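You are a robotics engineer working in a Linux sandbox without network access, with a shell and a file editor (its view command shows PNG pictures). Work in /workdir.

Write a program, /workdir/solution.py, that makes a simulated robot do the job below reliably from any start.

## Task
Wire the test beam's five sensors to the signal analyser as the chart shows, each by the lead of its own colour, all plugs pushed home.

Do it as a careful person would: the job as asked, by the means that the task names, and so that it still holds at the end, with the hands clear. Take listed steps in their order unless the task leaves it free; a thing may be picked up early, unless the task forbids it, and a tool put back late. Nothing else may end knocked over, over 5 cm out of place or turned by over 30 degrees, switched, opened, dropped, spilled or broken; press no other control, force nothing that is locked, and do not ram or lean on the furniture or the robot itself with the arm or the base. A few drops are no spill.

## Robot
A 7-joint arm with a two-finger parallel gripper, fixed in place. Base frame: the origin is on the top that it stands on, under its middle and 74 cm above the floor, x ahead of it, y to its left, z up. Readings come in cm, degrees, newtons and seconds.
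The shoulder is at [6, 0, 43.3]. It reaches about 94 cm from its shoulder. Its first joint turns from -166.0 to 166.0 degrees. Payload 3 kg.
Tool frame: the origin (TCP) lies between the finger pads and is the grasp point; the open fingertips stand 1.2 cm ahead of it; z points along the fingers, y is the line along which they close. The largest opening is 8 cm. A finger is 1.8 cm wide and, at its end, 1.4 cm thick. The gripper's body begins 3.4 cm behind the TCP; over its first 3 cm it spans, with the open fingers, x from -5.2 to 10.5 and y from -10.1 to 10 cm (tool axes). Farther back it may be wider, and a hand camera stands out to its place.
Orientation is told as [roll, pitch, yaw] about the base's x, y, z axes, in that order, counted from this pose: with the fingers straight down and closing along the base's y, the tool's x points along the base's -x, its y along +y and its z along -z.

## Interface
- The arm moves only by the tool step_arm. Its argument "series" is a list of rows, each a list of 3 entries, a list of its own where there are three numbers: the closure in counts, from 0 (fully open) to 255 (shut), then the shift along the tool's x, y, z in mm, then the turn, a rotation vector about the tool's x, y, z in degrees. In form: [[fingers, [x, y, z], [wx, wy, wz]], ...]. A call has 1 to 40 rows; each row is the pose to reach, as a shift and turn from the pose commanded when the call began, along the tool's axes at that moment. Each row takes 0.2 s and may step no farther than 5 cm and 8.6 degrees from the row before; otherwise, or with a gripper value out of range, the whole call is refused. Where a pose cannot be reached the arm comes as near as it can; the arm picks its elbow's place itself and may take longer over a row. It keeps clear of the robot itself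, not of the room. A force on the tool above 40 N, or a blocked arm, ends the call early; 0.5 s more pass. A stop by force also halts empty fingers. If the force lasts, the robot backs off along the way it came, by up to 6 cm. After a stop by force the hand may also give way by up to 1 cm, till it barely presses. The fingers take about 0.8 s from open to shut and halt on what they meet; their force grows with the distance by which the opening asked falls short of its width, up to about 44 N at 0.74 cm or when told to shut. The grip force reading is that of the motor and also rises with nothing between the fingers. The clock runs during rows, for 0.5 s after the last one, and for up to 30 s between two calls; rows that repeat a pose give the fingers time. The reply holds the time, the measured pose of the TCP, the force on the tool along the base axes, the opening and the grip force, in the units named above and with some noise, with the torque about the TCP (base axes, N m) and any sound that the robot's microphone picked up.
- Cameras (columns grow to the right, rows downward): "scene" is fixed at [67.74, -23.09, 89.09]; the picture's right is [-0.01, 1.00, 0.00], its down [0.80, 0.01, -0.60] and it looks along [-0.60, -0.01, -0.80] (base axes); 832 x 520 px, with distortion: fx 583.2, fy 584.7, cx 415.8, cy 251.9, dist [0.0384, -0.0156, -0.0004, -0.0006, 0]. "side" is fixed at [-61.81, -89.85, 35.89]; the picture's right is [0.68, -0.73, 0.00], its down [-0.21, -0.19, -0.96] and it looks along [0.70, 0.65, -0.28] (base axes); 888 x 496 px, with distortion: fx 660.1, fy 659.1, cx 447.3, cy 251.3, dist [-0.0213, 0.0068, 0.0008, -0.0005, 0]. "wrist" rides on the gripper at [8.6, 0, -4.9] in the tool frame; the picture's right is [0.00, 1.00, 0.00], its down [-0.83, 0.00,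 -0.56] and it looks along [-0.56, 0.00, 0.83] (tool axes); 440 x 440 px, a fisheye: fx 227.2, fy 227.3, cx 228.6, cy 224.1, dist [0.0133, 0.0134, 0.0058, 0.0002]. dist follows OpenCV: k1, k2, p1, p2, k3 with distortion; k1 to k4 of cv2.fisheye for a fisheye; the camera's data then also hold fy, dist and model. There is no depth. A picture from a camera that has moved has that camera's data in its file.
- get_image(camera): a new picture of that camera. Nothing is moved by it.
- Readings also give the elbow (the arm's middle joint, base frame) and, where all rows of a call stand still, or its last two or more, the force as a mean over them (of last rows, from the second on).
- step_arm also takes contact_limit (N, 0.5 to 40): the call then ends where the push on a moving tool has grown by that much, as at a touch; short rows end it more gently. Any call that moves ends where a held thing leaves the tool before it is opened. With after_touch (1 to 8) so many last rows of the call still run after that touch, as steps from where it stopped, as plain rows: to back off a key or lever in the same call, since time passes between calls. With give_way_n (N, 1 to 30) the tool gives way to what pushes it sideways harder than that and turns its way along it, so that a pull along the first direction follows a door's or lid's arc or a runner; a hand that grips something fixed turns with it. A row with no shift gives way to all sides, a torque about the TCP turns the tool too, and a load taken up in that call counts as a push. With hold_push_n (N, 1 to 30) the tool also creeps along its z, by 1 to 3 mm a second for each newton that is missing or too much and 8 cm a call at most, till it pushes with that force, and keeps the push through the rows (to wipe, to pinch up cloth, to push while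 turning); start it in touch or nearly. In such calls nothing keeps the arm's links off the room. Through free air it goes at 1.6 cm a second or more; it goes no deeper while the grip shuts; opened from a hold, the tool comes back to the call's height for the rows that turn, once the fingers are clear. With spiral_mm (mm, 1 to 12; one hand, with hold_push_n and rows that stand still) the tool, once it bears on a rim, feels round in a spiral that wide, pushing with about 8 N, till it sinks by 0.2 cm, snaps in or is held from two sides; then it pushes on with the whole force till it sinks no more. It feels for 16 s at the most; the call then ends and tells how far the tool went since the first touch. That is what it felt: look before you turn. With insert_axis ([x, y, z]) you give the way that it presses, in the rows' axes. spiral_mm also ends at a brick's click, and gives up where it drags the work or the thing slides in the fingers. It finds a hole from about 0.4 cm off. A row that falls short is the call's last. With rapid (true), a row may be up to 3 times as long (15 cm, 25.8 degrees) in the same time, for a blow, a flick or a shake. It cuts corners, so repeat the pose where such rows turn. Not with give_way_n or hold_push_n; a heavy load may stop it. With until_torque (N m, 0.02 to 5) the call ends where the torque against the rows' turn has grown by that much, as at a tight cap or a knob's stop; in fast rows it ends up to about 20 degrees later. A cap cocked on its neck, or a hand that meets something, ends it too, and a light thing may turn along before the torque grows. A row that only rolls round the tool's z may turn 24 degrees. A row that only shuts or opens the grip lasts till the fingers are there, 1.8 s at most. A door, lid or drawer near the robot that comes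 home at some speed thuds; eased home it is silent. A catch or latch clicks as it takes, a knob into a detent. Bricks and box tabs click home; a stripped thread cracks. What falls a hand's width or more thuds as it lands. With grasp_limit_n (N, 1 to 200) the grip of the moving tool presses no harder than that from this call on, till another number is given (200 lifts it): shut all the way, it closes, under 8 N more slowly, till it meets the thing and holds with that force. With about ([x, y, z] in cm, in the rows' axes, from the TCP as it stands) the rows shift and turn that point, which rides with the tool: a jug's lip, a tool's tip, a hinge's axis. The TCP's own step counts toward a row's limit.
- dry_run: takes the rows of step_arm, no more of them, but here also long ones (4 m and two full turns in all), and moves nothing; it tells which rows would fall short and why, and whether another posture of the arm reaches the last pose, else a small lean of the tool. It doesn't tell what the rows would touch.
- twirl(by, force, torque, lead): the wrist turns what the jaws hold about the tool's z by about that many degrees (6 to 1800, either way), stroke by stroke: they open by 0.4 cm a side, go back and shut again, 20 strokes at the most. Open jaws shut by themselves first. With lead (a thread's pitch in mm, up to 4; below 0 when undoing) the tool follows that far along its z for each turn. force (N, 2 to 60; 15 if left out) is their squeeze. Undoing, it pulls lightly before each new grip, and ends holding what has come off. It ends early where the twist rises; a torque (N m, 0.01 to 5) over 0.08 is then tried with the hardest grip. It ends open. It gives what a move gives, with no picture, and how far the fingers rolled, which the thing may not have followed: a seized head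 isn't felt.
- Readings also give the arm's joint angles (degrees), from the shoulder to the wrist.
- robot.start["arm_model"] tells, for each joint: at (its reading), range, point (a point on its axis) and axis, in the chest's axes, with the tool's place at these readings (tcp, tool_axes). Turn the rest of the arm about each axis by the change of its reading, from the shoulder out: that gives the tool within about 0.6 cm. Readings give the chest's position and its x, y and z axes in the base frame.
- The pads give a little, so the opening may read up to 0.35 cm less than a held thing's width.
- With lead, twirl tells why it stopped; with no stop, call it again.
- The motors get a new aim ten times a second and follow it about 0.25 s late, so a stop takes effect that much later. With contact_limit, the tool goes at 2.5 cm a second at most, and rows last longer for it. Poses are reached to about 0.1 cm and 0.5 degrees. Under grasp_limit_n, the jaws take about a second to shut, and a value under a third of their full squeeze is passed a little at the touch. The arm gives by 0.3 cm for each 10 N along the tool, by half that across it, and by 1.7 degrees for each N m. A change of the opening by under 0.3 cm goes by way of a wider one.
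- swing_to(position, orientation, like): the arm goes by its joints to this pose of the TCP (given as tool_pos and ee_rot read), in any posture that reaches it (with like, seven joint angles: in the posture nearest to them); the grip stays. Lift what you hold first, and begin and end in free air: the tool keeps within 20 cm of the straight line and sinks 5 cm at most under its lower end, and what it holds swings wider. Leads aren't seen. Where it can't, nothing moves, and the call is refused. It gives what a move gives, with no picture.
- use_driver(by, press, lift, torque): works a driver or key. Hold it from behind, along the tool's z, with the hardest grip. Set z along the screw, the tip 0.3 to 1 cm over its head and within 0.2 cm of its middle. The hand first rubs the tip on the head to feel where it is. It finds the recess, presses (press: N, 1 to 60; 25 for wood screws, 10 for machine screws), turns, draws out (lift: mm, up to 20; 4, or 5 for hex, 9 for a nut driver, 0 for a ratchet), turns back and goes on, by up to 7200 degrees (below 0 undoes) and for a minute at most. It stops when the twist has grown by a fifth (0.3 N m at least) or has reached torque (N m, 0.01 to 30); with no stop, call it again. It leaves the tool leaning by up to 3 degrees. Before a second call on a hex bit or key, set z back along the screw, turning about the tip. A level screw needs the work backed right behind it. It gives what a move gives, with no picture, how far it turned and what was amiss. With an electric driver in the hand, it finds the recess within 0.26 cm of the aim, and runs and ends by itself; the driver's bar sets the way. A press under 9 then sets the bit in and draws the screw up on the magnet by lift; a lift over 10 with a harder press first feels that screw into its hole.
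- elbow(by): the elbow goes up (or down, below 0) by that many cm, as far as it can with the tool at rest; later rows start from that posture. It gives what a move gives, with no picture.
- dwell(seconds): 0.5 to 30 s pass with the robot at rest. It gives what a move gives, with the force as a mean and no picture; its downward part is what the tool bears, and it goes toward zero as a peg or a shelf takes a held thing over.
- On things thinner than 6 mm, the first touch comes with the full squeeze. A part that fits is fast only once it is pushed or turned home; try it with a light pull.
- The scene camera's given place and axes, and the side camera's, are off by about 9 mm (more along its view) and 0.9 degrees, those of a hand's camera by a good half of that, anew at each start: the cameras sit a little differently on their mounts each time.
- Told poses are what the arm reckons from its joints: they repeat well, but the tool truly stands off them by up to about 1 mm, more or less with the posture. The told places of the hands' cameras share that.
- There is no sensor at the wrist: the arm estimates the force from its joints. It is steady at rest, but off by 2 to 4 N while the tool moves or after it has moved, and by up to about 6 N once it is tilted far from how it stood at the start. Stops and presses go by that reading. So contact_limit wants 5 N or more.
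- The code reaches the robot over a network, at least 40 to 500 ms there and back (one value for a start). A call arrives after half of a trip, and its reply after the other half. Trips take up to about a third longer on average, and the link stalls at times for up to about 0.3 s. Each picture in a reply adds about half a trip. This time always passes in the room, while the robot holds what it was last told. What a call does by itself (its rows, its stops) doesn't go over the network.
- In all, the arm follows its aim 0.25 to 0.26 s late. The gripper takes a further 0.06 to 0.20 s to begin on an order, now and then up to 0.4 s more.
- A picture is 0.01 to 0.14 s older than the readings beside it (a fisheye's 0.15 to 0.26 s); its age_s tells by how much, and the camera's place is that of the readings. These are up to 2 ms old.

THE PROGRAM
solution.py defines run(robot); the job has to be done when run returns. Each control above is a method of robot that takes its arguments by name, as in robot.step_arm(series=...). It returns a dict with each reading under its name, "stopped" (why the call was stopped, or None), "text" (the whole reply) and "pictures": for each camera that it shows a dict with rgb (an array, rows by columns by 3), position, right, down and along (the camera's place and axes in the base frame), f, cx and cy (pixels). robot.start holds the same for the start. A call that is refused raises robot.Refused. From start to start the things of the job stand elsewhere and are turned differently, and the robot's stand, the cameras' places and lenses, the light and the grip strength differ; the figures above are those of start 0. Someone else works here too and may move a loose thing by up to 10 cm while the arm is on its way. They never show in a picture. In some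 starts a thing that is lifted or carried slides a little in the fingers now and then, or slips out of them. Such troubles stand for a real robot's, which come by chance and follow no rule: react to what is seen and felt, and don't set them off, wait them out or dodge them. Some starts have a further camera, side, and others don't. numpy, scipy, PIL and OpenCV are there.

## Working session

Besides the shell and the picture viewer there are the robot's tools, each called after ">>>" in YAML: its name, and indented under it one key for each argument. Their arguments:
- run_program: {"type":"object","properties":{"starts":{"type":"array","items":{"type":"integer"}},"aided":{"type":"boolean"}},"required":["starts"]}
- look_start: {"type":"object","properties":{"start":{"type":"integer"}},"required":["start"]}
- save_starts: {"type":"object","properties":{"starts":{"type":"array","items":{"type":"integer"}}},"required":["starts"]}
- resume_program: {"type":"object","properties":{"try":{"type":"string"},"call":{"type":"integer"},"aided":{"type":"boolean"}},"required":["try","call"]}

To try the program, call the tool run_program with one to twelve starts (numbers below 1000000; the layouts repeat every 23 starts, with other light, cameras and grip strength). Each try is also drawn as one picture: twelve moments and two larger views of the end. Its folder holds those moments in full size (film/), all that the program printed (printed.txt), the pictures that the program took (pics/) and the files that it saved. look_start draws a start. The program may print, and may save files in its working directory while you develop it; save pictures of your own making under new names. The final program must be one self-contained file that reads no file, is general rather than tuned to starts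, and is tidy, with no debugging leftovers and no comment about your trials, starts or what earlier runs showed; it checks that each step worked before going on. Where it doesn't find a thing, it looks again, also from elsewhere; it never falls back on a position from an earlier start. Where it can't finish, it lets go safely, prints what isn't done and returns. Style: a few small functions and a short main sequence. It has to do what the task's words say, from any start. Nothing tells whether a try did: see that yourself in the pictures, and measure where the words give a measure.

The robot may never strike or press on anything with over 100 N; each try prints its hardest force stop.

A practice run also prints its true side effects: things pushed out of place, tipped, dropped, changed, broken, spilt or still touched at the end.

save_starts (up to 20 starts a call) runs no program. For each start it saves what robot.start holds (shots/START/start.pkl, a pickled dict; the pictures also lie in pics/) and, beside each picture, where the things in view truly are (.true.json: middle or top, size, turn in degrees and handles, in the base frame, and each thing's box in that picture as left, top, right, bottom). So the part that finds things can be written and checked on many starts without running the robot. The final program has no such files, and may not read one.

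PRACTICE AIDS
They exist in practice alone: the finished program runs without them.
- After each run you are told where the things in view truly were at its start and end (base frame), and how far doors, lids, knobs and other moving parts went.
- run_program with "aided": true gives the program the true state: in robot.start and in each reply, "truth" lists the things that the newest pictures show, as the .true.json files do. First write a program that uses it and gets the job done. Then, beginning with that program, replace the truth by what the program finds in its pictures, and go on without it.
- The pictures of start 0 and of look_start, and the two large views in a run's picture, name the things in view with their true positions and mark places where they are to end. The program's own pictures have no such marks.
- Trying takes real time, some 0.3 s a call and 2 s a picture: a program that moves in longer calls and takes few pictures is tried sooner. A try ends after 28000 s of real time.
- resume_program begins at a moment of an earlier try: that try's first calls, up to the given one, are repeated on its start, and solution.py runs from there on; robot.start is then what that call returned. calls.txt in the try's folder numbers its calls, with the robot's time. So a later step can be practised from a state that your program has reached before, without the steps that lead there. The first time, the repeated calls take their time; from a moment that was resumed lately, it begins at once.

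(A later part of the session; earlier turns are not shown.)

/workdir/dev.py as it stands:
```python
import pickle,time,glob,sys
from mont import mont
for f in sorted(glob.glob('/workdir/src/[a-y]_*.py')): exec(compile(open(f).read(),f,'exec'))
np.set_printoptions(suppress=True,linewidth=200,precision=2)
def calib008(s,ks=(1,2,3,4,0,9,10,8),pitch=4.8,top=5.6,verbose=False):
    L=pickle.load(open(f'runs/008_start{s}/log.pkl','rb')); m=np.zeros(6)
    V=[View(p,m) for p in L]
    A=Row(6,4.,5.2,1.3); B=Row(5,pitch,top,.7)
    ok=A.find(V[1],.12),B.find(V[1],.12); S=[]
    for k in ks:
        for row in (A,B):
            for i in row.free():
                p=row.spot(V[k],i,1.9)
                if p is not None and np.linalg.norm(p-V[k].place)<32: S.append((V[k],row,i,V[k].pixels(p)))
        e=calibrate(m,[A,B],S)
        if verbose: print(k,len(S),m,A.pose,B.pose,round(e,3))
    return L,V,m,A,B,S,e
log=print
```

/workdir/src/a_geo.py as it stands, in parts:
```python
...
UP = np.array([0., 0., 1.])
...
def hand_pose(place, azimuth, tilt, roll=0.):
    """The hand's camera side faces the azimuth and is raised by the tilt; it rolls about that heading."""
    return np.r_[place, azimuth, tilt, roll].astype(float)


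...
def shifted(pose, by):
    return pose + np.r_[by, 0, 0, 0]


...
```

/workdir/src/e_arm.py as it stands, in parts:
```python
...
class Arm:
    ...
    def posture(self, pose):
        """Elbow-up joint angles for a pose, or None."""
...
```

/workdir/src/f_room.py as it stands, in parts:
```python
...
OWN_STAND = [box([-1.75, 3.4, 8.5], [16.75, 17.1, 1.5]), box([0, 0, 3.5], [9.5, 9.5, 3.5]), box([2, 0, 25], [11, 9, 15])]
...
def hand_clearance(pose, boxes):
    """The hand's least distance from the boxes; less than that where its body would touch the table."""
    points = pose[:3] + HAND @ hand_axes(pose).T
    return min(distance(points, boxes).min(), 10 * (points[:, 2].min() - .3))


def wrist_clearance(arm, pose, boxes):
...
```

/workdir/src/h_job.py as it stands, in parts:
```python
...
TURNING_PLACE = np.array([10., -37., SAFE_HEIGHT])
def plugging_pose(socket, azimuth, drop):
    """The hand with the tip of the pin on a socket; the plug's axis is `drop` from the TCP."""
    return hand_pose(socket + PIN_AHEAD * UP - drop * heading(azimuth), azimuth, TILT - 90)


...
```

```bash
cd /workdir; cut -c1-230 runs/009_start5/log.txt | head -130
```

```text
[20 c14 p4] chart [37.31 -3.69  1.  ] [2 3 1 5 4] [0.9  0.9  0.85 0.87 0.89] [0.71 0.74 0.61 0.86 0.7 ]
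[25 c17 p5] chart [37.28 -3.5   1.  ] [2 3 1 6 4] [0.91 0.91 0.9  0.89 0.9 ] [0.73 0.71 0.62 0.84 0.72]
[42 c26 p7] survey [-0.48  0.37  0.49  0.13 -0.1  -0.29] [ 22.38 -23.7    5.3  -89.71] [ 22.07   3.52   5.72 -86.08] [37.28 -3.5   1.  ] {'red': 1, 'yellow': 2, 'green': 0, 'blue': 5, 'white': 3} {'red': 0, 'yellow': 1, 'green': 2
[49 c30 p8] === white 3
[49 c30 p8] plugs white [array([  8.8 , -19.02,  90.  ,   0.9 ]), array([  4.82, -18.97,  90.75,   0.89]), array([ -5.45, -63.4 , 210.75,   0.62]), array([ -5.4 , -59.05, 183.  ,   0.61]), array([  4.52, -52.67, 207.  ,   0.6 ]), 
[49 c30 p8] options [(10.436709545453386, (160, -20, 10), array([  8.8 , -19.02,  90.  ])), (0.7526864027976956, (0, 45, 0), array([  4.82, -18.97,  90.75]))]
[57 c35 p9] close [  4.92 -18.85  90.  ] 0.92 [0.3 0.  0. ] 0.06
[66 c39 p9] gripped -0.02 1.25
[70 c42 p10] azimuth 0 1.5
[84 c50 p11] socket [ 22.39 -25.7    5.3 ] [0.01 0.03 0.  ]
[93 c53 p11] pushed [-0.02 -0.06 -1.11] [0.3, 2.8, 1.6] True
[102 c60 p12] === white 4
[109 c64 p13] plugs white [array([ 14.57, -16.17,  96.75,   0.87]), array([ 14.1 , -28.95, 270.75,   0.66]), array([ -5.43, -63.17, 192.  ,   0.63]), array([ -5.38, -59.2 , 192.  ,   0.62]), array([  4.52, -52.75, 207.  ,   0.6 ])
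[109 c64 p13] options []
[113 c67 p14] plugs white [array([  7.45, -56.55, 339.  ,   0.65]), array([ -4.33, -63.57, 302.25,   0.65]), array([ -5.4 , -59.22, 182.25,   0.6 ]), array([  5.65, -52.65,   0.75,   0.57]), array([ -2.13, -17.12, 103.5 ,   0.56])
[113 c67 p14] options []
[119 c71 p15] plugs white [array([-11.75, -66.1 ,  84.  ,   0.67]), array([-11.7 , -46.55, 275.25,   0.66]), array([ 14.  , -26.35,  87.75,   0.66]), array([-12.97, -72.17, 226.5 ,   0.59]), array([  4.62, -52.42, 207.75,   0.59])
[119 c71 p15] options []
[119 c71 p15] TROUBLE no white plug lies within reach
[123 c73 p15] === white 4
[126 c76 p16] plugs white [array([ 14.17, -28.5 ,  90.  ,   0.65]), array([ -5.4 , -63.05, 184.5 ,   0.63]), array([  6.27, -56.05, 180.  ,   0.63]), array([ -5.35, -59.12, 188.25,   0.61]), array([ -7.08,  -7.65, 135.  ,   0.6 ])
[126 c76 p16] options []
[131 c79 p17] plugs white [array([ -4.3 , -63.7 , 297.75,   0.64]), array([  7.37, -56.57, 332.25,   0.64]), array([ -4.43, -59.7 , 320.25,   0.58]), array([  5.17, -52.17,  78.75,   0.56]), array([ -2.18, -17.1 , 105.75,   0.56])
[131 c79 p17] options []
[136 c83 p18] plugs white [array([-11.73, -66.1 ,  84.  ,   0.68]), array([ 14.07, -26.4 ,  87.  ,   0.66]), array([-11.78, -45.75,  95.25,   0.64]), array([-12.87, -72.2 , 224.25,   0.6 ]), array([  6.52, -56.05, 219.  ,   0.59])
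[136 c83 p18] options []
[136 c83 p18] TROUBLE no white plug lies within reach
[140 c85 p18] === white 4
[144 c88 p19] plugs white [array([ 14.22, -27.85,  86.25,   0.63]), array([ -5.4 , -63.37, 207.  ,   0.62]), array([ -5.35, -59.1 , 189.  ,   0.62]), array([ 15.47, -16.3 ,  90.75,   0.61]), array([  7.55, -55.95,   9.75,   0.61])
[144 c88 p19] options []
[148 c91 p20] plugs white [array([ -4.35, -63.62, 300.75,   0.65]), array([  7.37, -56.57, 333.75,   0.62]), array([ -5.25, -59.75, 230.25,   0.58]), array([  5.57, -52.7 ,  -4.5 ,   0.56])]
[148 c91 p20] options []
[154 c95 p21] plugs white [array([-11.73, -66.25,  84.75,   0.68]), array([ 14.07, -26.12,  86.25,   0.67]), array([-11.8 , -45.95,  96.  ,   0.65]), array([-12.45, -71.42,  52.5 ,   0.6 ]), array([  4.6 , -52.45, 207.  ,   0.59])
[154 c95 p21] options []
[154 c95 p21] TROUBLE no white plug lies within reach
[158 c97 p21] === green 0
[161 c100 p22] plugs green [array([  1.9 , -18.32,  92.25,   0.83]), array([ -2.  , -18.35,  93.75,   0.82])]
[161 c100 p22] options [(0.20995588719844535, (0, 45, 0), array([  1.9 , -18.32,  92.25])), (0.9716854333877541, (0, 45, 0), array([ -2.  , -18.35,  93.75]))]
[168 c105 p23] close [  2.05 -18.75  89.25] 0.92 [-0.  0. -0.] 0.02
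[178 c109 p23] gripped -0.02 1.27
[181 c112 p24] azimuth 0 1.5
[197 c121 p25] socket [ 22.33 -13.7    5.3 ] [0.01 0.01 0.  ]
[206 c124 p25] pushed [-0.05 -0.05 -1.17] [-0.3, 1.7, 0.6] True
[217 c132 p26] === green 2
[223 c136 p27] plugs green [array([  8.4 , -20.12,  99.75,   0.85]), array([ 24.27, -26.45, 312.  ,   0.61]), array([ 23.92, -24.75,  80.25,   0.58]), array([ 16.62, -31.45, 339.  ,   0.58]), array([ 10.37, -28.3 , 145.5 ,   0.57]
[223 c136 p27] options [(10.362244862516718, (160, -20, 10), array([  8.4 , -20.12,  99.75]))]
[226 c137 p27] TROUBLE a pose is out of reach
[229 c139 p27] === green 2
[232 c142 p28] plugs green [array([  8.4 , -20.15,  99.75,   0.85]), array([ 24.25, -26.45, 312.  ,   0.6 ]), array([ 16.42, -31.42, 339.  ,   0.58]), array([ 23.92, -24.75,  80.25,   0.57]), array([ 10.35, -28.35, 146.25,   0.57]
[232 c142 p28] options [(10.329931120773153, (160, -20, 10), array([  8.4 , -20.15,  99.75]))]
[235 c143 p28] TROUBLE a pose is out of reach
[238 c145 p28] === green 2
[240 c148 p29] plugs green [array([  8.37, -20.12, 100.5 ,   0.86]), array([ 24.27, -26.47, 311.25,   0.6 ]), array([ 16.6 , -31.42, 340.5 ,   0.58]), array([ 10.42, -28.4 , 146.25,   0.58]), array([ 23.92, -24.82,  80.25,   0.57]
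[240 c148 p29] options [(10.394373716910676, (160, -20, 10), array([  8.37, -20.12, 100.5 ]))]
[243 c149 p29] TROUBLE a pose is out of reach
[246 c151 p29] === red 1
[249 c154 p30] plugs red [array([ -4.93, -18.27,  93.75,   0.78]), array([ -8.88, -18.25,  95.25,   0.77])]
[249 c154 p30] options [(-0.17316963165998622, (0, 45, 0), array([ -4.93, -18.27,  93.75])), (0.5957393884658804, (0, 45, 0), array([ -8.88, -18.25,  95.25]))]
[257 c160 p31] close [ -4.73 -18.65  90.  ] 0.92 [-0. -0. -0.] 0.0
[267 c164 p31] gripped -0.01 1.3
[270 c167 p32] azimuth -15 0.6
[287 c176 p33] socket [ 22.35 -17.7    5.3 ] [-0.01 -0.02  0.  ]
[296 c179 p33] pushed [-0.09  0.01 -1.25] [0.7, 3.0, 1.0] True
[307 c187 p34] === red 0
[314 c191 p35] plugs red [array([-12.23, -28.7 , 227.25,   0.6 ]), array([ 25.07, -12.5 , 211.5 ,   0.57])]
[314 c191 p35] options []
[318 c194 p36] plugs red [array([-12.05, -28.17, 210.75,   0.61])]
[318 c194 p36] options []
[324 c198 p37] plugs red []
[324 c198 p37] options []
[324 c198 p37] TROUBLE no red plug lies within reach
[327 c200 p37] === red 0
[330 c203 p38] plugs red [array([-12.25, -28.5 , 223.5 ,   0.6 ]), array([ 25.02, -12.47, 210.75,   0.58])]
[330 c203 p38] options []
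[334 c206 p39] plugs red [array([-12.08, -28.2 , 210.75,   0.61])]
[334 c206 p39] options []
[340 c210 p40] plugs red []
[340 c210 p40] options []
[340 c210 p40] TROUBLE no red plug lies within reach
[344 c212 p40] === red 0
[347 c215 p41] plugs red [array([-12.25, -28.55, 224.25,   0.6 ]), array([ 25.07, -12.42, 210.75,   0.57])]
[347 c215 p41] options []
[351 c218 p42] plugs red [array([-12.08, -28.22, 211.5 ,   0.62])]
[351 c218 p42] options []
[357 c222 p43] plugs red []
[357 c222 p43] options []
[357 c222 p43] TROUBLE no red plug lies within reach
[360 c224 p43] === yellow 2
[363 c227 p44] plugs yellow [array([ -3.8 , -58.92, 183.  ,   0.84]), array([ -3.78, -62.87, 183.75,   0.81])]
[363 c227 p44] options [(-0.018699737787248705, (0, 45, 0), array([ -3.8 , -58.92, 183.  ])), (0.1369822609424571, (0, 45, 0), array([ -3.78, -62.87, 183.75]))]
[371 c232 p45] close [ -3.7  -58.77 180.  ] 0.93 [-0. -0. -0.] 0.01
[381 c236 p45] gripped -0.04 1.27
[384 c239 p46] azimuth 0 0.1
[398 c247 p47] socket [ 22.37 -21.7    5.3 ] [0.02 0.02 0.  ]
[407 c250 p47] pushed [-0.05 -0.04 -1.07] [1.0, 3.3, 2.9] True
[417 c257 p48] === yellow 1
[424 c261 p49] plugs yellow [array([ 16.9 , -54.5 , 279.  ,   0.85]), array([ 25.07, -17.35, 203.25,   0.68])]
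[424 c261 p49] options [(5.9785102617740575, (0, 0, 0), array([ 16.9, -54.5, 279. ]))]
[435 c267 p50] close [ 16.65 -53.82 277.5 ] 0.91 [ 0.  0. -0.] 0.03
[444 c271 p50] gripped -0.04 1.27
[446 c272 p50] spot [  3.   -44.5  173.69]
[463 c282 p51] plugs yellow [array([  2.45, -44.87, 215.25,   0.91]), array([ 25.05, -17.22, 200.25,   0.69])]
[463 c282 p51] options [(0.12710649654268913, (0, 45, 0), array([  2.45, -44.87, 215.25]))]
[473 c287 p52] close [  2.47 -44.77 215.25] 0.93 [ 0. -0. -0.] 0.0
[482 c291 p52] gripped 0.02 1.27
[485 c294 p53] azimuth 0 1.5
[485 c295 p53] TROUBLE it found no way there; nothing moved
[502 c303 p53] === yellow 1
[505 c306 p54] plugs yellow [array([  1.97, -38.45, 207.  ,   0.91]), array([ 25.02, -17.27, 201.  ,   0.68]), array([ 15.62, -13.4 , 237.  ,   0.56]), array([  6.02, -14.27, 194.25,   0.56])]
[505 c306 p54] options [(0.10461899928748311, (0, 45, 0), array([  1.97, -38.45, 207.  ]))]
[513 c311 p55] close [  1.95 -38.32 207.75] 0.93 [ 0. -0. -0.] 0.0
[523 c315 p55] gripped -0.02 1.27
[526 c318 p56] azimuth 0 1.5
[542 c326 p57] socket [21.74  8.31  5.72] [-0.01 -0.04  0.  ]
[551 c329 p57] pushed [-0.   -0.04 -0.95] [2.0, 2.5, -0.1] True
[565 c338 p58] === blue 5
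[571 c342 p59] plugs blue [array([  5.97, -51.92, 206.25,   0.91]), array([  7.25, -55.02, 205.5 ,   0.89]), array([ 26.1 , -48.25,  27.75,   0.62]), array([-12.38, -67.52, 102.  ,   0.56])]
[571 c342 p59] options [(0.638671593666073, (0, 45, 0), array([  5.97, -51.92, 206.25])), (0.6086079061031302, (0, 45, 0), array([  7.25, -55.02, 205.5 ]))]
[579 c347 p60] close [  7.17 -54.82 203.25] 0.93 [ 0. -0. -0.] 0.01
[589 c351 p60] gripped -0.04 1.3
[592 c354 p61] azimuth 0 1.5
[603 c360 p62] socket [ 22.44 -33.7    5.3 ] [0.02 0.01 0.  ]
[612 c363 p62] pushed [-0.04 -0.04 -1.12] [3.0, 3.1, 1.3] True
[622 c370 p63] === blue 3
[629 c374 p64] plugs blue [array([  2.1 , -49.22, 222.  ,   0.91]), array([ 24.95, -35.2 ,  61.5 ,   0.57]), array([-12.3 , -67.37,  99.  ,   0.56]), array([ 18.27, -29.45, 159.  ,   0.56])]
[629 c374 p64] options [(0.27196846485137643, (0, 45, 0), array([  2.1 , -49.22, 222.  ]))]
[639 c379 p65] close [  2.15 -49.1  222.  ] 0.93 [ 0. -0. -0.] 0.0
[648 c383 p65] gripped 0.02 1.27
[651 c386 p66] azimuth 0 1.5
[651 c387 p66] TROUBLE it found no way there; nothing moved
```

View /workdir/runs/009_start2/film.png

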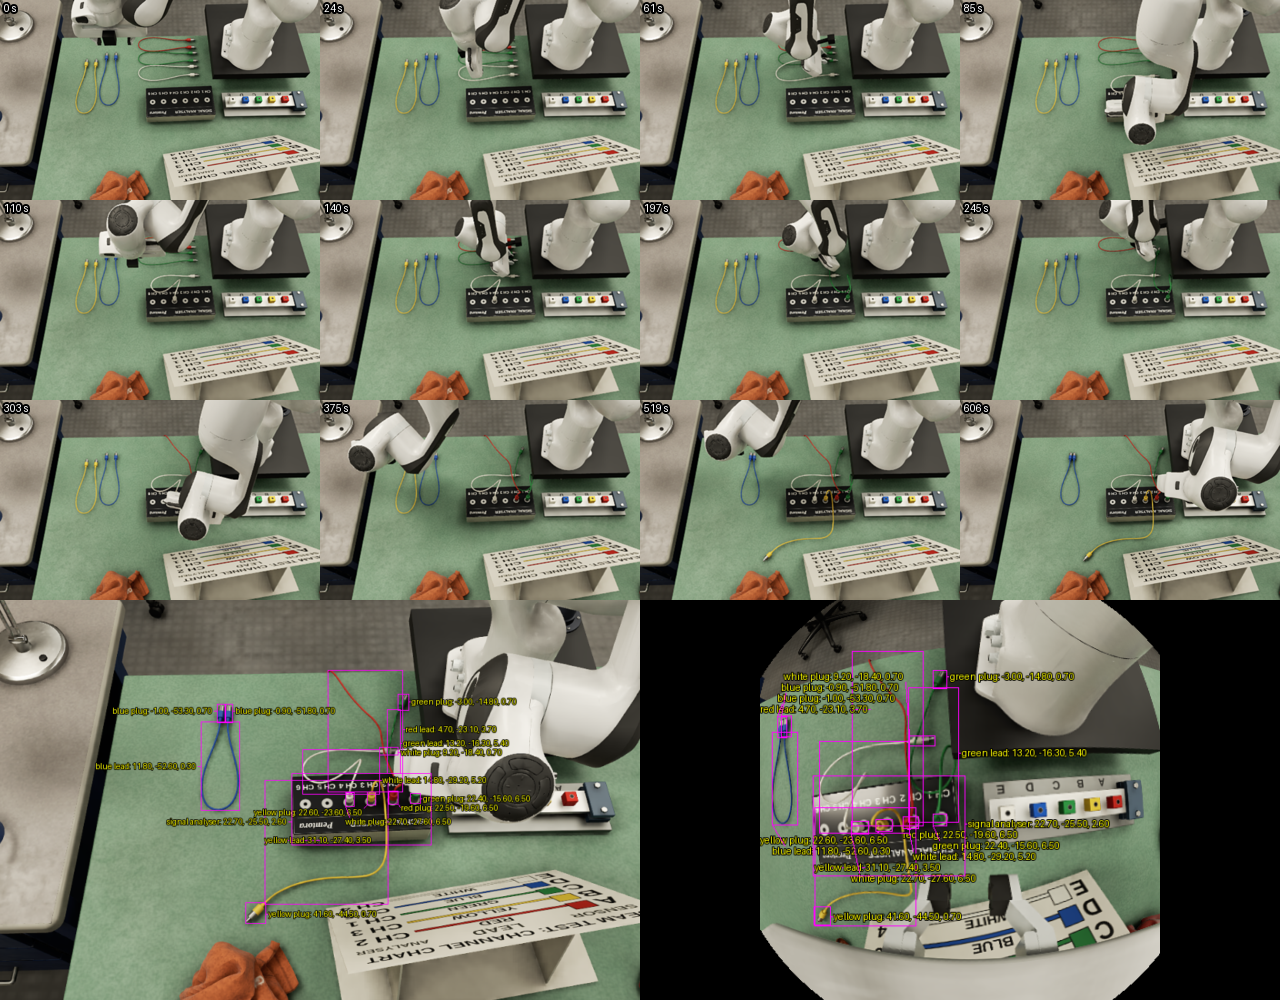

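View /workdir/runs/009_start5/film.png

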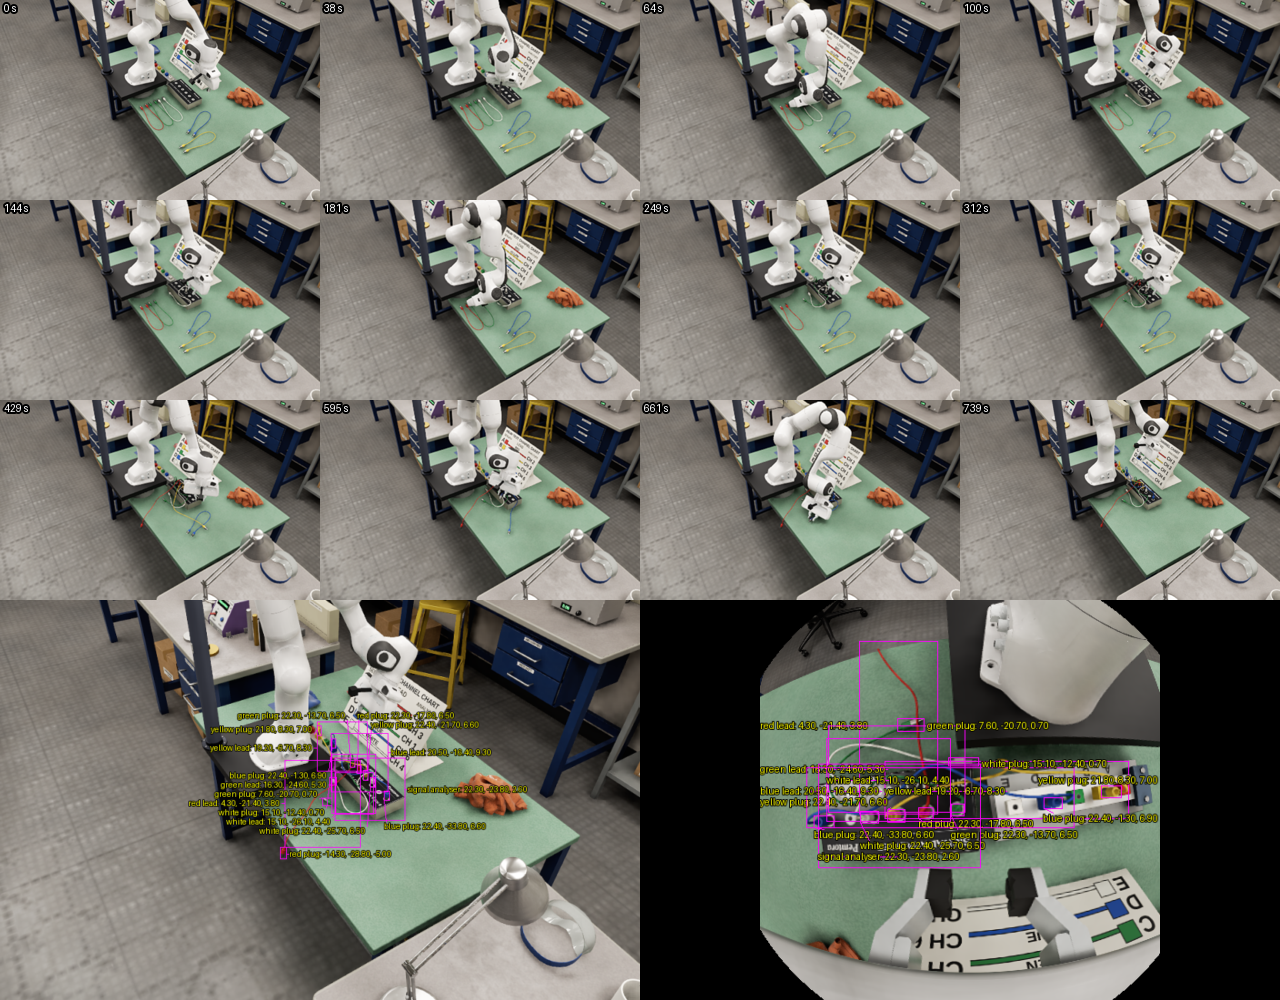

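View /workdir/runs/009_start0/film.png

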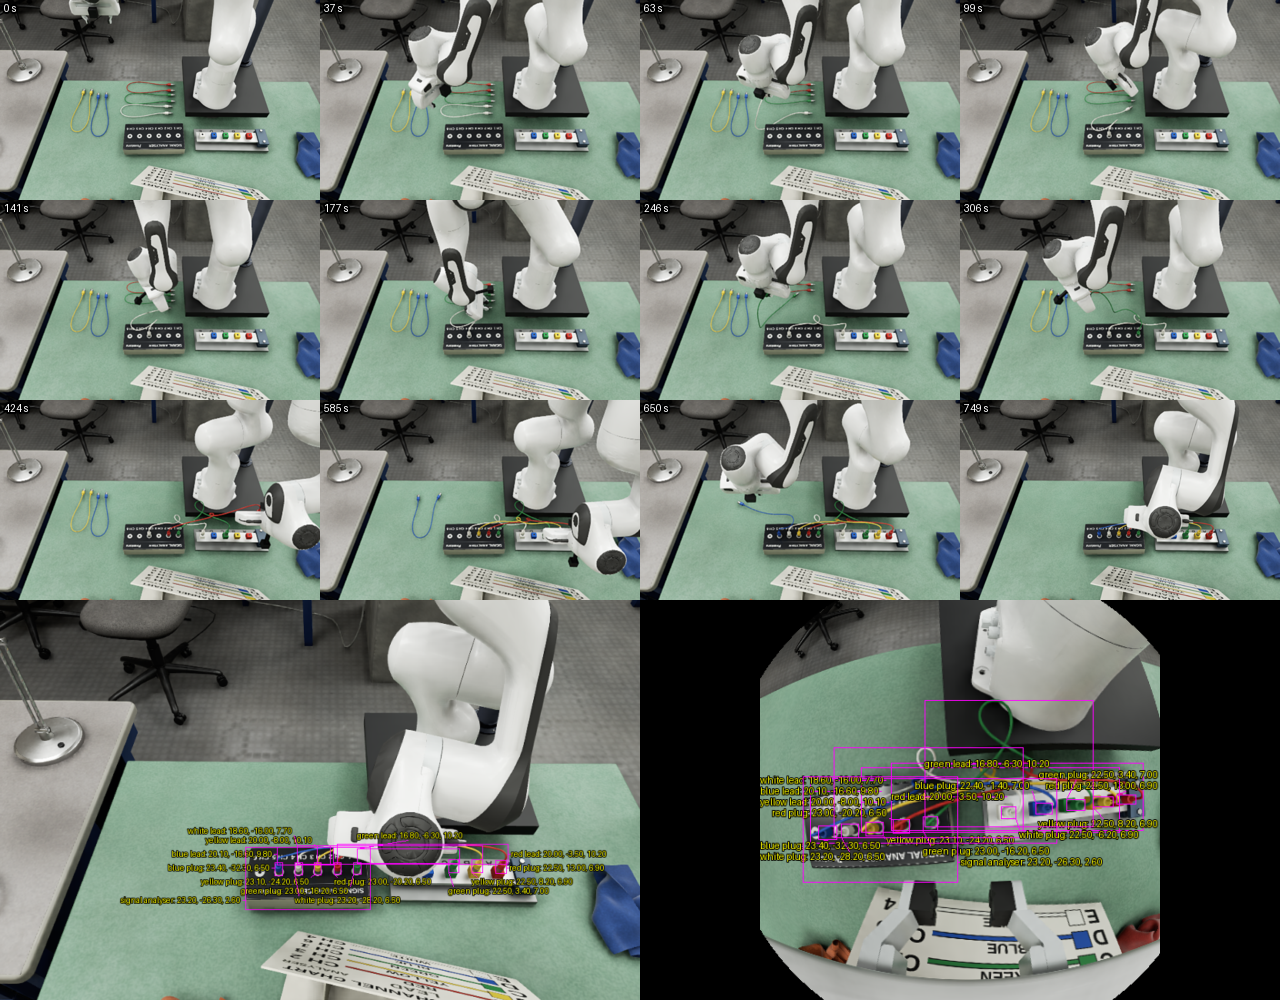

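```bash
cd /workdir; cut -c1-200 runs/009_start0/log.txt | grep -v plugs | head -120; ls runs/009_start0 runs/009_start0/film
```

```text
[20 c15 p4] chart [ 38.41  -7.44 -11.12] [2 3 1 5 4] [0.9  0.9  0.91 0.87 0.9 ] [0.73 0.72 0.65 0.83 0.72]
[34 c24 p6] survey [ 0.23 -0.53  0.1  -0.27  0.3   0.03] [ 23.15 -26.23   5.26 -88.49] [ 22.43   3.46   5.71 -89.95] [ 38.41  -7.44 -11.12] {'red': 1, 'yellow': 2, 'green': 0, 'blue': 4, 'white': 3} {
[41 c28 p7] === white 3
[41 c28 p7] options [(9.142488232354319, (-40, 40, 0), array([  8.82, -20.35,  90.75])), (0.40776052474975255, (0, 45, 0), array([  4.87, -20.32,  90.75]))]
[48 c33 p8] close [  4.92 -20.2   90.  ] 0.93 [0.1 0.  0. ] 0.04
[56 c37 p8] gripped -0.01 1.26
[59 c40 p9] azimuth -15 1.35
[72 c48 p10] socket [ 23.21 -28.23   5.26] [-0.01  0.08  0.  ]
[80 c51 p10] pushed [ 0.1  -0.05 -1.04] [-0.4, 2.7, 1.4] True
[88 c58 p11] === white 4
[94 c62 p12] options [(7.972886059284207, (0, 20, -10), array([  6.32, -19.85, 123.  ]))]
[103 c67 p13] close [  6.32 -19.9  124.5 ] 0.94 [-0. -0. -0.] 0.0
[111 c71 p13] gripped 0.02 1.22
[112 c72 p13] spot [ 12.   -25.    27.55]
[131 c83 p14] options [(8.817964200191197, (180, -20, 10), array([  6.27, -20.52, 105.  ]))]
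[142 c89 p15] close [  6.12 -20.12 105.  ] 0.86 [ 0.  0. -0.] 0.02
[150 c93 p15] gripped 0.02 1.25
[152 c94 p15] spot [  6.   -20.5   56.63]
[169 c103 p16] options [(0.2968913152813876, (0, 45, 0), array([  5.75, -20.57,  90.  ]))]
[175 c108 p17] close [  5.8  -20.42  89.25] 0.93 [-0.  0. -0.] 0.0
[184 c112 p17] gripped -0.02 1.26
[187 c115 p18] azimuth 0 1.5
[201 c124 p19] socket [22.44 -6.14  5.71] [-0.02 -0.01  0.  ]
[209 c127 p19] pushed [ 0.09 -0.03 -0.81] [2.9, 2.0, 0.9] True
[219 c135 p20] === green 0
[225 c139 p21] options [(1.3603773927688578, (0, 45, 0), array([ -2.05, -18.42,  93.  ])), (0.2772623765468569, (0, 45, 0), array([  1.6 , -18.35,  95.25]))]
[231 c144 p22] close [  1.67 -18.8   93.  ] 0.92 [-0. -0. -0.] 0.03
[240 c148 p22] gripped -0.03 1.26
[243 c151 p23] azimuth 0 1.5
[256 c160 p24] socket [ 22.89 -16.24   5.26] [-0.    0.05  0.  ]
[265 c163 p24] pushed [ 0.06 -0.02 -1.13] [-1.5, 2.2, 0.0] True
[275 c171 p25] === green 2
[281 c175 p26] options [(-0.068016323000195, (0, 45, 0), array([ -1.85, -33.17, 201.  ]))]
[288 c180 p27] close [ -1.83 -33.1  203.25] 0.91 [ 0. -0. -0.] 0.0
[297 c184 p27] gripped -0.06 1.26
[300 c187 p28] azimuth 0 1.5
[312 c194 p29] socket [22.43  3.46  5.71] [ 0. -0.  0.]
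[321 c197 p29] pushed [ 0.06 -0.04 -1.18] [-2.6, -0.1, 1.1] True
[332 c206 p30] === red 1
[338 c210 p31] options [(-0.09801787495613262, (0, 45, 0), array([ -5.08, -18.32,  92.25])), (0.5026738262176504, (0, 45, 0), array([ -8.93, -18.35,  94.5 ]))]
[345 c216 p32] close [ -5.03 -18.77  89.25] 0.91 [-0.  0. -0.] 0.0
[354 c220 p32] gripped -0.02 1.28
[356 c223 p33] azimuth -15 0.6
[371 c231 p34] socket [ 23.   -20.24   5.26] [-0.02  0.07  0.  ]
[379 c234 p34] pushed [ 0.05 -0.03 -1.15] [0.2, 0.2, 0.9] True
[387 c241 p35] === red 0
[393 c245 p36] options [(1.741803146079181, (-20, 45, 0), array([ -5.53, -27.75, 207.75]))]
[400 c250 p37] close [ -5.43 -27.72 210.  ] 0.92 [ 0. -0. -0.] 0.0
[409 c254 p37] gripped -0.04 1.26
[411 c257 p38] azimuth 0 1.5
[427 c266 p39] socket [22.43 13.06  5.71] [ 0.01 -0.01  0.  ]
[435 c269 p39] pushed [ 0.1  -0.03 -1.22] [-0.5, 2.0, 0.5] True
[447 c278 p40] === yellow 2
[453 c282 p41] options [(-0.04494460165500841, (0, 45, 0), array([ -3.8 , -58.92, 183.  ])), (0.19815871000289717, (0, 45, 0), array([ -3.78, -62.85, 183.75]))]
[460 c287 p42] close [ -3.68 -58.87 180.  ] 0.93 [-0. -0. -0.] 0.0
[468 c291 p42] gripped -0.05 1.26
[471 c294 p43] azimuth 0 0.1
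[483 c302 p44] socket [ 23.1  -24.23   5.26] [0.01 0.01 0.  ]
[492 c305 p44] pushed [ 0.06  0.01 -1.09] [-1.6, 1.3, 1.3] True
[500 c312 p45] === yellow 1
[506 c316 p46] options [(3.2011172199249236, (-10, 45, 0), array([  4.42, -55.87, 245.25]))]
[516 c321 p47] close [  4.45 -55.57 244.5 ] 0.92 [ 0. -0. -0.] 0.16
[524 c325 p47] gripped 0.26 1.25
[526 c326 p47] spot [  0.   -44.5  153.98]
[539 c335 p48] options [(0.04855707391164921, (0, 45, 0), array([  0.92, -42.7 , 213.  ]))]
[546 c340 p49] close [  0.95 -42.62 213.  ] 0.93 [ 0. -0. -0.] 0.0
[554 c344 p49] gripped -0.02 1.26
[557 c347 p50] azimuth 0 0.9
[572 c355 p51] socket [22.43  8.26  5.71] [ 0.   -0.04  0.  ]
[581 c358 p51] pushed [ 0.11  0.   -1.25] [-2.3, 2.3, -0.2] True
[593 c367 p52] === blue 4
[599 c371 p53] options [(-0.0544382292404795, (0, 45, 0), array([ -1.3 , -44.47, 162.75])), (0.6532332563400243, (0, 45, 0), array([ -0.08, -54.77, 189.75]))]
[605 c376 p54] close [ -1.23 -44.45 162.75] 0.94 [-0. -0. -0.] 0.0
[614 c380 p54] gripped -0.02 1.28
[616 c383 p55] azimuth -30 1.2
[627 c390 p56] socket [ 23.31 -32.23   5.26] [-0.02  0.05  0.  ]
[636 c393 p56] pushed [ 0.08 -0.02 -1.16] [-1.8, 0.9, -1.8] True
[644 c400 p57] === blue 3
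[650 c404 p58] options [(1.6849937868118254, (-10, 45, 0), array([  3.4, -53.1, 241.5]))]
[659 c409 p59] close [  3.42 -52.87 240.75] 0.94 [ 0. -0. -0.] 0.0
[668 c413 p59] gripped -0.05 1.26
[670 c416 p60] azimuth 0 0.9
[670 c417 p60] TROUBLE it found no way there; nothing moved
[686 c425 p60] === blue 3
[689 c428 p61] options [(0.09874999999999702, (0, 45, 0), array([  1.97, -37.97, 204.  ]))]
[696 c433 p62] close [  1.97 -37.92 204.  ] 0.94 [ 0. -0. -0.] 0.0
[704 c437 p62] gripped -0.03 1.26
[707 c440 p63] azimuth 0 0.9
[720 c447 p64] socket [22.44 -1.34  5.71] [ 0.01 -0.01  0.  ]
[728 c450 p64] pushed [ 0.06 -0.02 -1.17] [-1.6, 1.2, 0.8] True
[748 c466 p67] real 2025.87
runs/009_start0:
calls.txt
film
film.png
log.pkl
log.txt
moves.txt
pics
printed.txt
solution.py

runs/009_start0/film:
00_0s.png
01_37s.png
02_63s.png
03_99s.png
04_141s.png
05_177s.png
06_246s.png
07_306s.png
08_424s.png
09_585s.png
10_650s.png
11_749s.png
```

```bash
cd /workdir; which gcc cc clang g++ tcc; python3 -c "import numba" ; ls shots/0 shots/0/pics; python3 - <<'E'
import json,glob
for f in sorted(glob.glob('shots/0/pics/*scene*.true.json')):
    d=json.load(open(f)); print(type(d))
    for t in (d if isinstance(d,list) else d.get('things',d)): print(str(t)[:420])
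E
grep -n -B2 -A2 "no way" runs/009_start0/moves.txt | head; sed -n 413,420p runs/009_start0/moves.txt | cut -c1-220; head -c 1500 runs/009_start0/printed.txt
```

```text
shots/0:
pics
start.pkl

shots/0/pics:
000_scene.json
000_scene.png
000_scene.true.json
000_side.json
000_side.png
000_side.true.json
000_wrist.json
000_wrist.png
000_wrist.true.json
<class 'dict'>
{'name': 'red lead', 'centre': [-7.1, -31.8, 0.3], 'corners': [[-9.4, -40.4, 0.2], [-5.1, -40.5, 0.2], [-4.8, -21.0, 0.7], [-8.8, -21.0, 0.7]], 'top_z': 0.7, 'box': [329, 212, 431, 242]}
{'name': 'red plug', 'centre': [-8.8, -18.9, 0.7], 'size': [1.4, 1.4, 4.6], 'yaw': 180.0, 'tilt': 90, 'foot_top_z': [0.0, 1.4], 'box': [431, 216, 455, 224]}
{'name': 'red plug', 'centre': [-4.8, -18.9, 0.7], 'size': [1.4, 1.4, 4.6], 'yaw': 0.0, 'tilt': 90, 'foot_top_z': [0.0, 1.4], 'box': [431, 232, 455, 239]}
{'name': 'yellow lead', 'centre': [9.3, -60.9, 0.3], 'corners': [[-1.5, -62.9, 0.7], [17.9, -63.0, 0.2], [17.9, -58.8, 0.2], [-1.5, -58.9, 0.7]], 'top_z': 0.7, 'box': [184, 248, 236, 344]}
{'name': 'yellow plug', 'centre': [-3.6, -62.9, 0.7], 'size': [1.4, 1.4, 4.6], 'yaw': -90.0, 'tilt': 90, 'foot_top_z': [0.0, 1.4], 'box': [212, 229, 223, 249]}
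{'name': 'yellow plug', 'centre': [-3.6, -58.9, 0.7], 'size': [1.4, 1.4, 4.6], 'yaw': 90.0, 'tilt': 90, 'foot_top_z': [0.0, 1.4], 'box': [233, 229, 243, 249]}
{'name': 'green lead', 'centre': [0.0, -31.9, 0.3], 'corners': [[-1.8, -40.9, 0.2], [1.8, -40.9, 0.2], [1.9, -21.0, 0.7], [-2.0, -21.0, 0.7]], 'top_z': 0.7, 'box': [324, 242, 431, 271]}
{'name': 'green plug', 'centre': [-2.0, -18.9, 0.7], 'size': [1.4, 1.4, 4.6], 'yaw': 180.0, 'tilt': 90, 'foot_top_z': [-0.1, 1.5], 'box': [431, 243, 455, 250]}
{'name': 'green plug', 'centre': [1.9, -18.9, 0.7], 'size': [1.4, 1.4, 4.6], 'yaw': 0.0, 'tilt': 90, 'foot_top_z': [0.0, 1.4], 'box': [431, 259, 456, 267]}
{'name': 'blue lead', 'centre': [11.5, -51.8, 0.3], 'corners': [[1.0, -54.8, 0.7], [20.2, -53.1, 0.2], [19.9, -48.9, 0.2], [0.6, -50.8, 0.7]], 'top_z': 0.7, 'box': [236, 257, 283, 356]}
{'name': 'blue plug', 'centre': [-1.1, -55.0, 0.7], 'size': [1.4, 1.4, 4.6], 'yaw': -85.0, 'tilt': 90, 'foot_top_z': [0.0, 1.4], 'box': [251, 239, 259, 259]}
{'name': 'blue plug', 'centre': [-1.5, -51.0, 0.7], 'size': [1.4, 1.4, 4.6], 'yaw': 96.0, 'tilt': 90, 'foot_top_z': [0.0, 1.4], 'box': [272, 238, 280, 257]}
{'name': 'white lead', 'centre': [7.1, -33.2, 0.3], 'corners': [[5.1, -41.8, 0.2], [9.3, -41.8, 0.2], [8.9, -22.3, 0.7], [5.0, -22.3, 0.7]], 'top_z': 0.7, 'box': [313, 270, 425, 305]}
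{'name': 'white plug', 'centre': [5.0, -20.2, 0.7], 'size': [1.4, 1.4, 4.6], 'yaw': 180.0, 'tilt': 90, 'foot_top_z': [0.0, 1.4], 'box': [425, 273, 449, 280]}
{'name': 'white plug', 'centre': [8.9, -20.3, 0.7], 'size': [1.4, 1.4, 4.6], 'yaw': 0.0, 'tilt': 90, 'foot_top_z': [0.0, 1.4], 'box': [424, 290, 450, 298]}which: no gcc in (/usr/local/sbin:/usr/local/bin:/usr/sbin:/usr/bin:/sbin:/bin)
which: no cc in (/usr/local/sbin:/usr/local/bin:/usr/sbin:/usr/bin:/sbin:/bin)
which: no clang in (/usr/local/sbin:/usr/local/bin:/usr/sbin:/usr/bin:/sbin:/bin)
which: no g++ in (/usr/local/sbin:/usr/local/bin:/usr/sbin:/usr/bin:/sbin:/bin)
which: no tcc in (/usr/local/sbin:/usr/local/bin:/usr/sbin:/usr/bin:/sbin:/bin)
Traceback (most recent call last):
  File "<string>", line 1, in <module>
    import numba
ModuleNotFoundError: No module named 'numba'
```

View /workdir/runs/009_start0/film/11_749s.png

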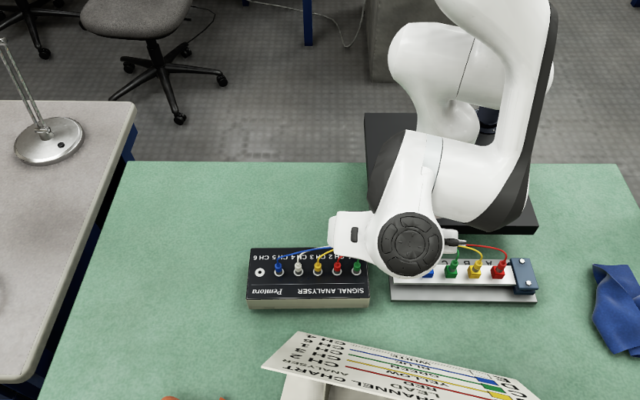

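```bash
cd /workdir; python3 - <<'E'
import json,glob
d=json.load(open('shots/0/pics/000_scene.true.json')); print(d.keys())
for k,v in d.items():
    if isinstance(v,list):
        for t in v:
            if 'lead' not in t['name'] and 'plug' not in t['name']: print(str(t)[:700])
E
sed -n 412,420p runs/009_start0/moves.txt | cut -c1-220; cat d8.py | head -40; cat mk.sh; cat mont.py
```

```text
dict_keys(['time_s', 'things'])
from dev import *
class R: start=pickle.load(open('shots/0/start.pkl','rb'))
arm=Arm(R); b=Bench(arm)
b.analyser.pose=np.array([23,-26,5.2,-90.]); b.beam.pose=np.array([22.5,3.3,5.6,-90]); b.chart=np.array([37,-15,0.])
for p in CHART_VIEWS+ROW_VIEWS+TABLE_VIEWS+[hand_pose(TURNING_PLACE,a,20) for a in (90,180,270)]+[hand_pose(TURNING_PLACE+[3,0,0],295,-15),hand_pose([19.5,-20,18],-20,-45)]+[hand_pose([20.5,y,18],0,-45) for y in (-41,-36,-28,-20,-6,0,13)]+[hand_pose([23.8,y,7.4],0,-45) for y in (-41,-36,-28)]:
    q=arm.posture(p); print(p,None if q is None else q.round(),round(hand_clearance(p,b.boxes()),1))
for pl in ([8.9,-20.3,90],[5,-20,90],[-8.8,-17,90],[-4,-19,180],[12,-25,0],[-3,-62,180],[13,-16,180]):
    t=time.time(); print(pl,choose_grasp(b,np.array(pl)),round(time.time()-t,2))
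print(grasp_pose(np.array([0,0,90])),grasp_pose(np.array([0,0,90]),0,0,20))
for r in b.rows:
    for i in r.free(): plugging_azimuth(b,r,i)
cat src/[a-z]_*.py > solution.py && python -c "import ast;ast.parse(open('solution.py').read())" && wc -l solution.py
import cv2, numpy as np, sys
def mont(ims, cols, path, scale=1.0):
    ims=[cv2.resize(i,None,fx=scale,fy=scale,interpolation=cv2.INTER_AREA if scale<1 else cv2.INTER_CUBIC) if scale!=1 else i for i in ims]
    h=max(i.shape[0] for i in ims); w=max(i.shape[1] for i in ims)
    rows=(len(ims)+cols-1)//cols
    o=np.zeros((rows*h,cols*w,3),np.uint8)
    for k,i in enumerate(ims):
        if i.ndim==2: i=np.dstack([i]*3)
        o[k//cols*h:k//cols*h+i.shape[0],k%cols*w:k%cols*w+i.shape[1]]=i
    cv2.imwrite(path,o)
```

```bash
cd /workdir; python3 - <<'E'
import json,glob,numpy as np
for s in range(23):
    d=json.load(open(f'shots/{s}/pics/000_scene.true.json'))
    T=[v for v in d.values() if isinstance(v,list)][0]
    o=[]
    for t in T:
        if 'plug' in t['name']: o.append(f"{t['name'][0]}{t['centre'][0]:.0f},{t['centre'][1]:.0f}")
    a=[t for t in T if 'analyser' in t['name']]
    print(s,' '.join(o),'|',[(x['centre'][:2],x.get('yaw')) for x in a], [t['name'] for t in T if not any(k in t['name'] for k in ('plug','lead','analyser'))])
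E
```

```text
0 r-9,-19 r-5,-19 y-4,-63 y-4,-59 g-2,-19 g2,-19 b-1,-55 b-2,-51 w5,-20 w9,-20 | [] []
1 r-9,-17 r-5,-17 y-4,-63 y-4,-59 g-2,-19 g2,-19 b5,-56 b4,-52 w5,-17 w9,-17 | [([23.4, -24.4], -91.0)] []
2 r-9,-19 r-5,-19 y2,-63 y2,-59 g-2,-19 g2,-19 b-1,-55 b-1,-51 w5,-19 w9,-19 | [([22.7, -25.5], -89.0)] []
3 r-9,-19 r-5,-19 y6,-63 y8,-59 g-2,-19 g2,-19 b-1,-54 b2,-51 w5,-19 w9,-19 | [] []
4 r-9,-19 r-5,-19 y-4,-63 y-4,-59 g-2,-19 g2,-19 b-0,-55 b0,-52 w5,-19 w9,-19 | [([22.3, -26.1], -93.0)] []
5 r-9,-19 r-5,-19 y-4,-63 y-4,-59 g-2,-19 g2,-19 b8,-56 b6,-52 w5,-19 w9,-19 | [([22.3, -23.8], -90.0)] []
6 r-9,-19 r-5,-19 y-2,-63 y-2,-59 g-2,-19 g2,-19 b-1,-56 b0,-52 w5,-19 w9,-19 | [([23.0, -26.0], -90.0)] []
7 r-9,-24 r-5,-24 y-4,-68 y-4,-64 g-2,-24 g2,-24 b4,-61 b5,-58 w5,-24 w9,-24 | [([22.9, -30.8], -108.0)] []
8 r-9,-19 r-5,-19 y-4,-63 y-4,-59 g-2,-19 g2,-19 b-3,-55 b-3,-51 w5,-19 w9,-19 | [] []
9 r-9,-24 r-5,-24 y7,-68 y7,-62 g-2,-24 g2,-24 b-1,-62 b0,-58 w5,-24 w9,-24 | [] []
10 r-9,-19 r-5,-19 y-4,-63 y-4,-59 g-2,-19 g2,-19 b6,-56 b5,-52 w5,-19 w9,-19 | [([22.0, -25.7], -92.0)] []
11 r-9,-22 r-5,-22 y-4,-68 y-4,-64 g-2,-24 g2,-24 b5,-60 b5,-56 w5,-23 w9,-24 | [([23.0, -31.0], -90.0)] []
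12 r-9,-19 r-5,-19 y-4,-63 y-4,-59 g-2,-19 g2,-19 b-1,-55 b-2,-51 w5,-19 w9,-19 | [] []
13 r-9,-19 r-5,-19 y-4,-63 y-4,-59 g-2,-19 g2,-19 b2,-55 b2,-51 w5,-19 w9,-19 | [([22.2, -24.3], -88.0)] []
14 r-9,-19 r-5,-19 y-4,-63 y-3,-59 g-2,-19 g2,-19 b4,-55 b3,-51 w5,-19 w9,-19 | [([23.0, -26.0], -90.0)] []
15 r-9,-18 r-5,-19 y-4,-63 y-4,-59 g-2,-19 g2,-19 b4,-56 b6,-52 w5,-19 w9,-19 | [([22.5, -24.9], -101.0)] []
16 r-9,-19 r-5,-19 y6,-63 y6,-59 g-2,-19 g2,-19 b-3,-55 b-3,-51 w5,-19 w9,-19 | [] []
17 r-9,-24 r-5,-24 y-4,-68 y-4,-64 g-4,-17 g-0,-19 b7,-60 b9,-57 w5,-25 w9,-25 | [] ['channel chart']
18 r-9,-19 r-5,-19 y4,-62 y5,-59 g-2,-19 g2,-19 b-3,-56 b-2,-52 w5,-19 w9,-19 | [([23.1, -25.3], -69.0)] []
19 r-9,-19 r-5,-19 y-4,-63 y-4,-59 g-2,-19 g2,-19 b-3,-55 b-3,-51 w5,-21 w9,-21 | [([22.3, -25.2], -93.0)] []
20 r-9,-19 r-5,-19 y4,-63 y3,-59 g-2,-19 g2,-19 b-3,-56 b-4,-52 w5,-19 w9,-19 | [([22.7, -26.2], -81.0)] []
21 r-9,-19 r-5,-19 y-4,-63 y-4,-59 g-2,-19 g2,-19 b5,-56 b6,-52 w5,-19 w9,-19 | [([23.5, -26.7], -81.0)] []
22 r-9,-19 r-5,-19 y-4,-63 y-4,-59 g-2,-19 g2,-19 b4,-57 b2,-53 w5,-17 w9,-17 | [([23.3, -24.5], -89.0)] []
```

```bash
cd /workdir; grep -E "^(41[3-9]|42[0-2]) " runs/009_start0/moves.txt | cut -c1-200; grep -E "^ *41[5-8]" runs/009_start0/calls.txt | cut -c1-400; cat > d9.py <<'E'
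from dev import *
class R: start=pickle.load(open('shots/0/start.pkl','rb'))
arm=Arm(R); print(arm.limits.T)
for az in (190,205,215,231,260,290):
    print(az,arm.posture(hand_pose(TURNING_PLACE,az,20)))
for y in (-12,-16,-21,-28,-36):
  for az in (160,180,200,215):
    p=shifted(plugging_pose(np.array([22.5,y,5.2]),az,-.85),-.95*UP); q=arm.posture(p)
    print(y,az,None if q is None else q.round(), round(hand_clearance(p,OWN_STAND),1), round(wrist_clearance(arm,p,OWN_STAND),1))
E
python3 d9.py
```

```text
413 step_arm  667.5 [3.9, -52.15, 1.47] [0.0, 44.9, 50.8] [-2.1, 1.4, -1.5] 1.26 [-24, 86, -53, 130, -18, -28, -68]  
414 step_arm  669.1 [6.1, -49.48, 7.03] [0.0, 44.9, 50.8] [-2.1, 1.0, -1.8] 1.26 [-18, 77, -57, 140, -21, -27, -69]  
415 dwell {'seconds': 0.5} 670.3 [6.08, -49.48, 7.02] [0.0, 44.9, 50.8] [-2.0, 1.0, -1.6] 1.26 [-18, 77, -57, 140, -21, -27, -69]  
418 step_arm  671.9 [6.09, -49.38, 10.0] [0.0, 44.9, 50.8] [-2.2, 0.1, -2.0] 1.26 [-16, 73, -60, 143, -24, -27, -70]  
419 swing_to  674.9 [6.11, -36.51, 7.0] [0.0, 45.3, 20.1] [-2.4, 1.5, -1.6] 1.26 [-38, 39, -35, 145, -82, 24, -5]  
420 step_arm  676.3 [2.77, -37.67, 2.68] [-0.2, 44.9, 19.9] [-1.1, 1.7, -0.3] 1.26 [-42, 50, -35, 138, -91, 18, 4]  
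421 step_arm {'contact_limit': 7} 679.2 [2.86, -37.69, 1.57] [-0.2, 44.9, 19.9] [-1.8, 1.4, -0.5] 1.26 [-42, 52, -34, 137, -91, 18, 6]  
422 step_arm  681.0 [2.86, -37.7, 1.57] [0.5, 44.7, 20.4] [-2.6, 1.2, 0.0] 2.46 [-43, 52, -34, 137, -90, 18, 4]  
415 670.3 s dwell
416 670.4 s get_image
417 671.9 s step_arm
418 674.9 s swing_to
[[-164.  -99. -164.    6. -164.  -33. -209.]
 [ 164.   99.  164.  174.  164.  179.  119.]]
190 [-68.02   6.47 -14.14 156.52 -49.59  24.5  -45.28]
205 [-67.22   6.19 -17.38 157.69 -61.52  19.4  -50.33]
215 [-66.72   6.35 -19.87 157.94 -70.33  15.78 -53.05]
231 [-64.43   7.46 -25.56 157.04 -86.16   9.41 -55.55]
260 [-18.01  33.32 -73.56 161.57 -63.56 -29.25 -97.55]
290 [-116.37   11.61   27.55  169.64   -4.46  -18.85 -195.74]
-12 160 None -7.8 -inf
-12 180 None -1.5 -inf
-12 200 [ -54.   29.   -8.  167.  110.   53. -199.] -1.9 0.9
-12 215 [ -78.   29.   13.  164.   92.   38. -198.] -1.4 3.0
-16 160 None -3.8 -inf
-16 180 None 0.4 -inf
-16 200 [ -89.   30.   17.  162.  100.   37. -197.] -0.4 4.5
-16 215 [ -85.   29.   15.  160.   82.   36. -191.] -1.4 5.8
-21 160 None 1.2 -inf
-21 180 [-157.   71.   48.  170.   24.  -23. -144.] 0.8 -0.9
-21 200 [ -97.   31.   22.  157.   89.   34. -188.] -0.4 8.2
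-21 215 [ -90.   30.   16.  155.   71.   36. -182.] 0.8 9.7
-28 160 None 3.5 -inf
-28 180 [-117.   37.   36.  152.  101.   25. -190.] 4.2 12.2
-28 200 [-103.   33.   24.  150.   74.   33. -176.] 5.9 13.5
-28 215 [ -93.   32.   16.  147.   58.   39. -171.] 7.1 15.7
-36 160 [-151.   73.   51.  156.   11.  -26. -114.] 10.1 7.9
-36 180 [-125.   44.   43.  143.   81.   17. -171.] 12.1 17.4
-36 200 [-104.   36.   22.  139.   61.   35. -163.] 13.6 20.0
-36 215 [ -95.   36.   14.  135.   48.   44. -161.] 15.1 23.0
```

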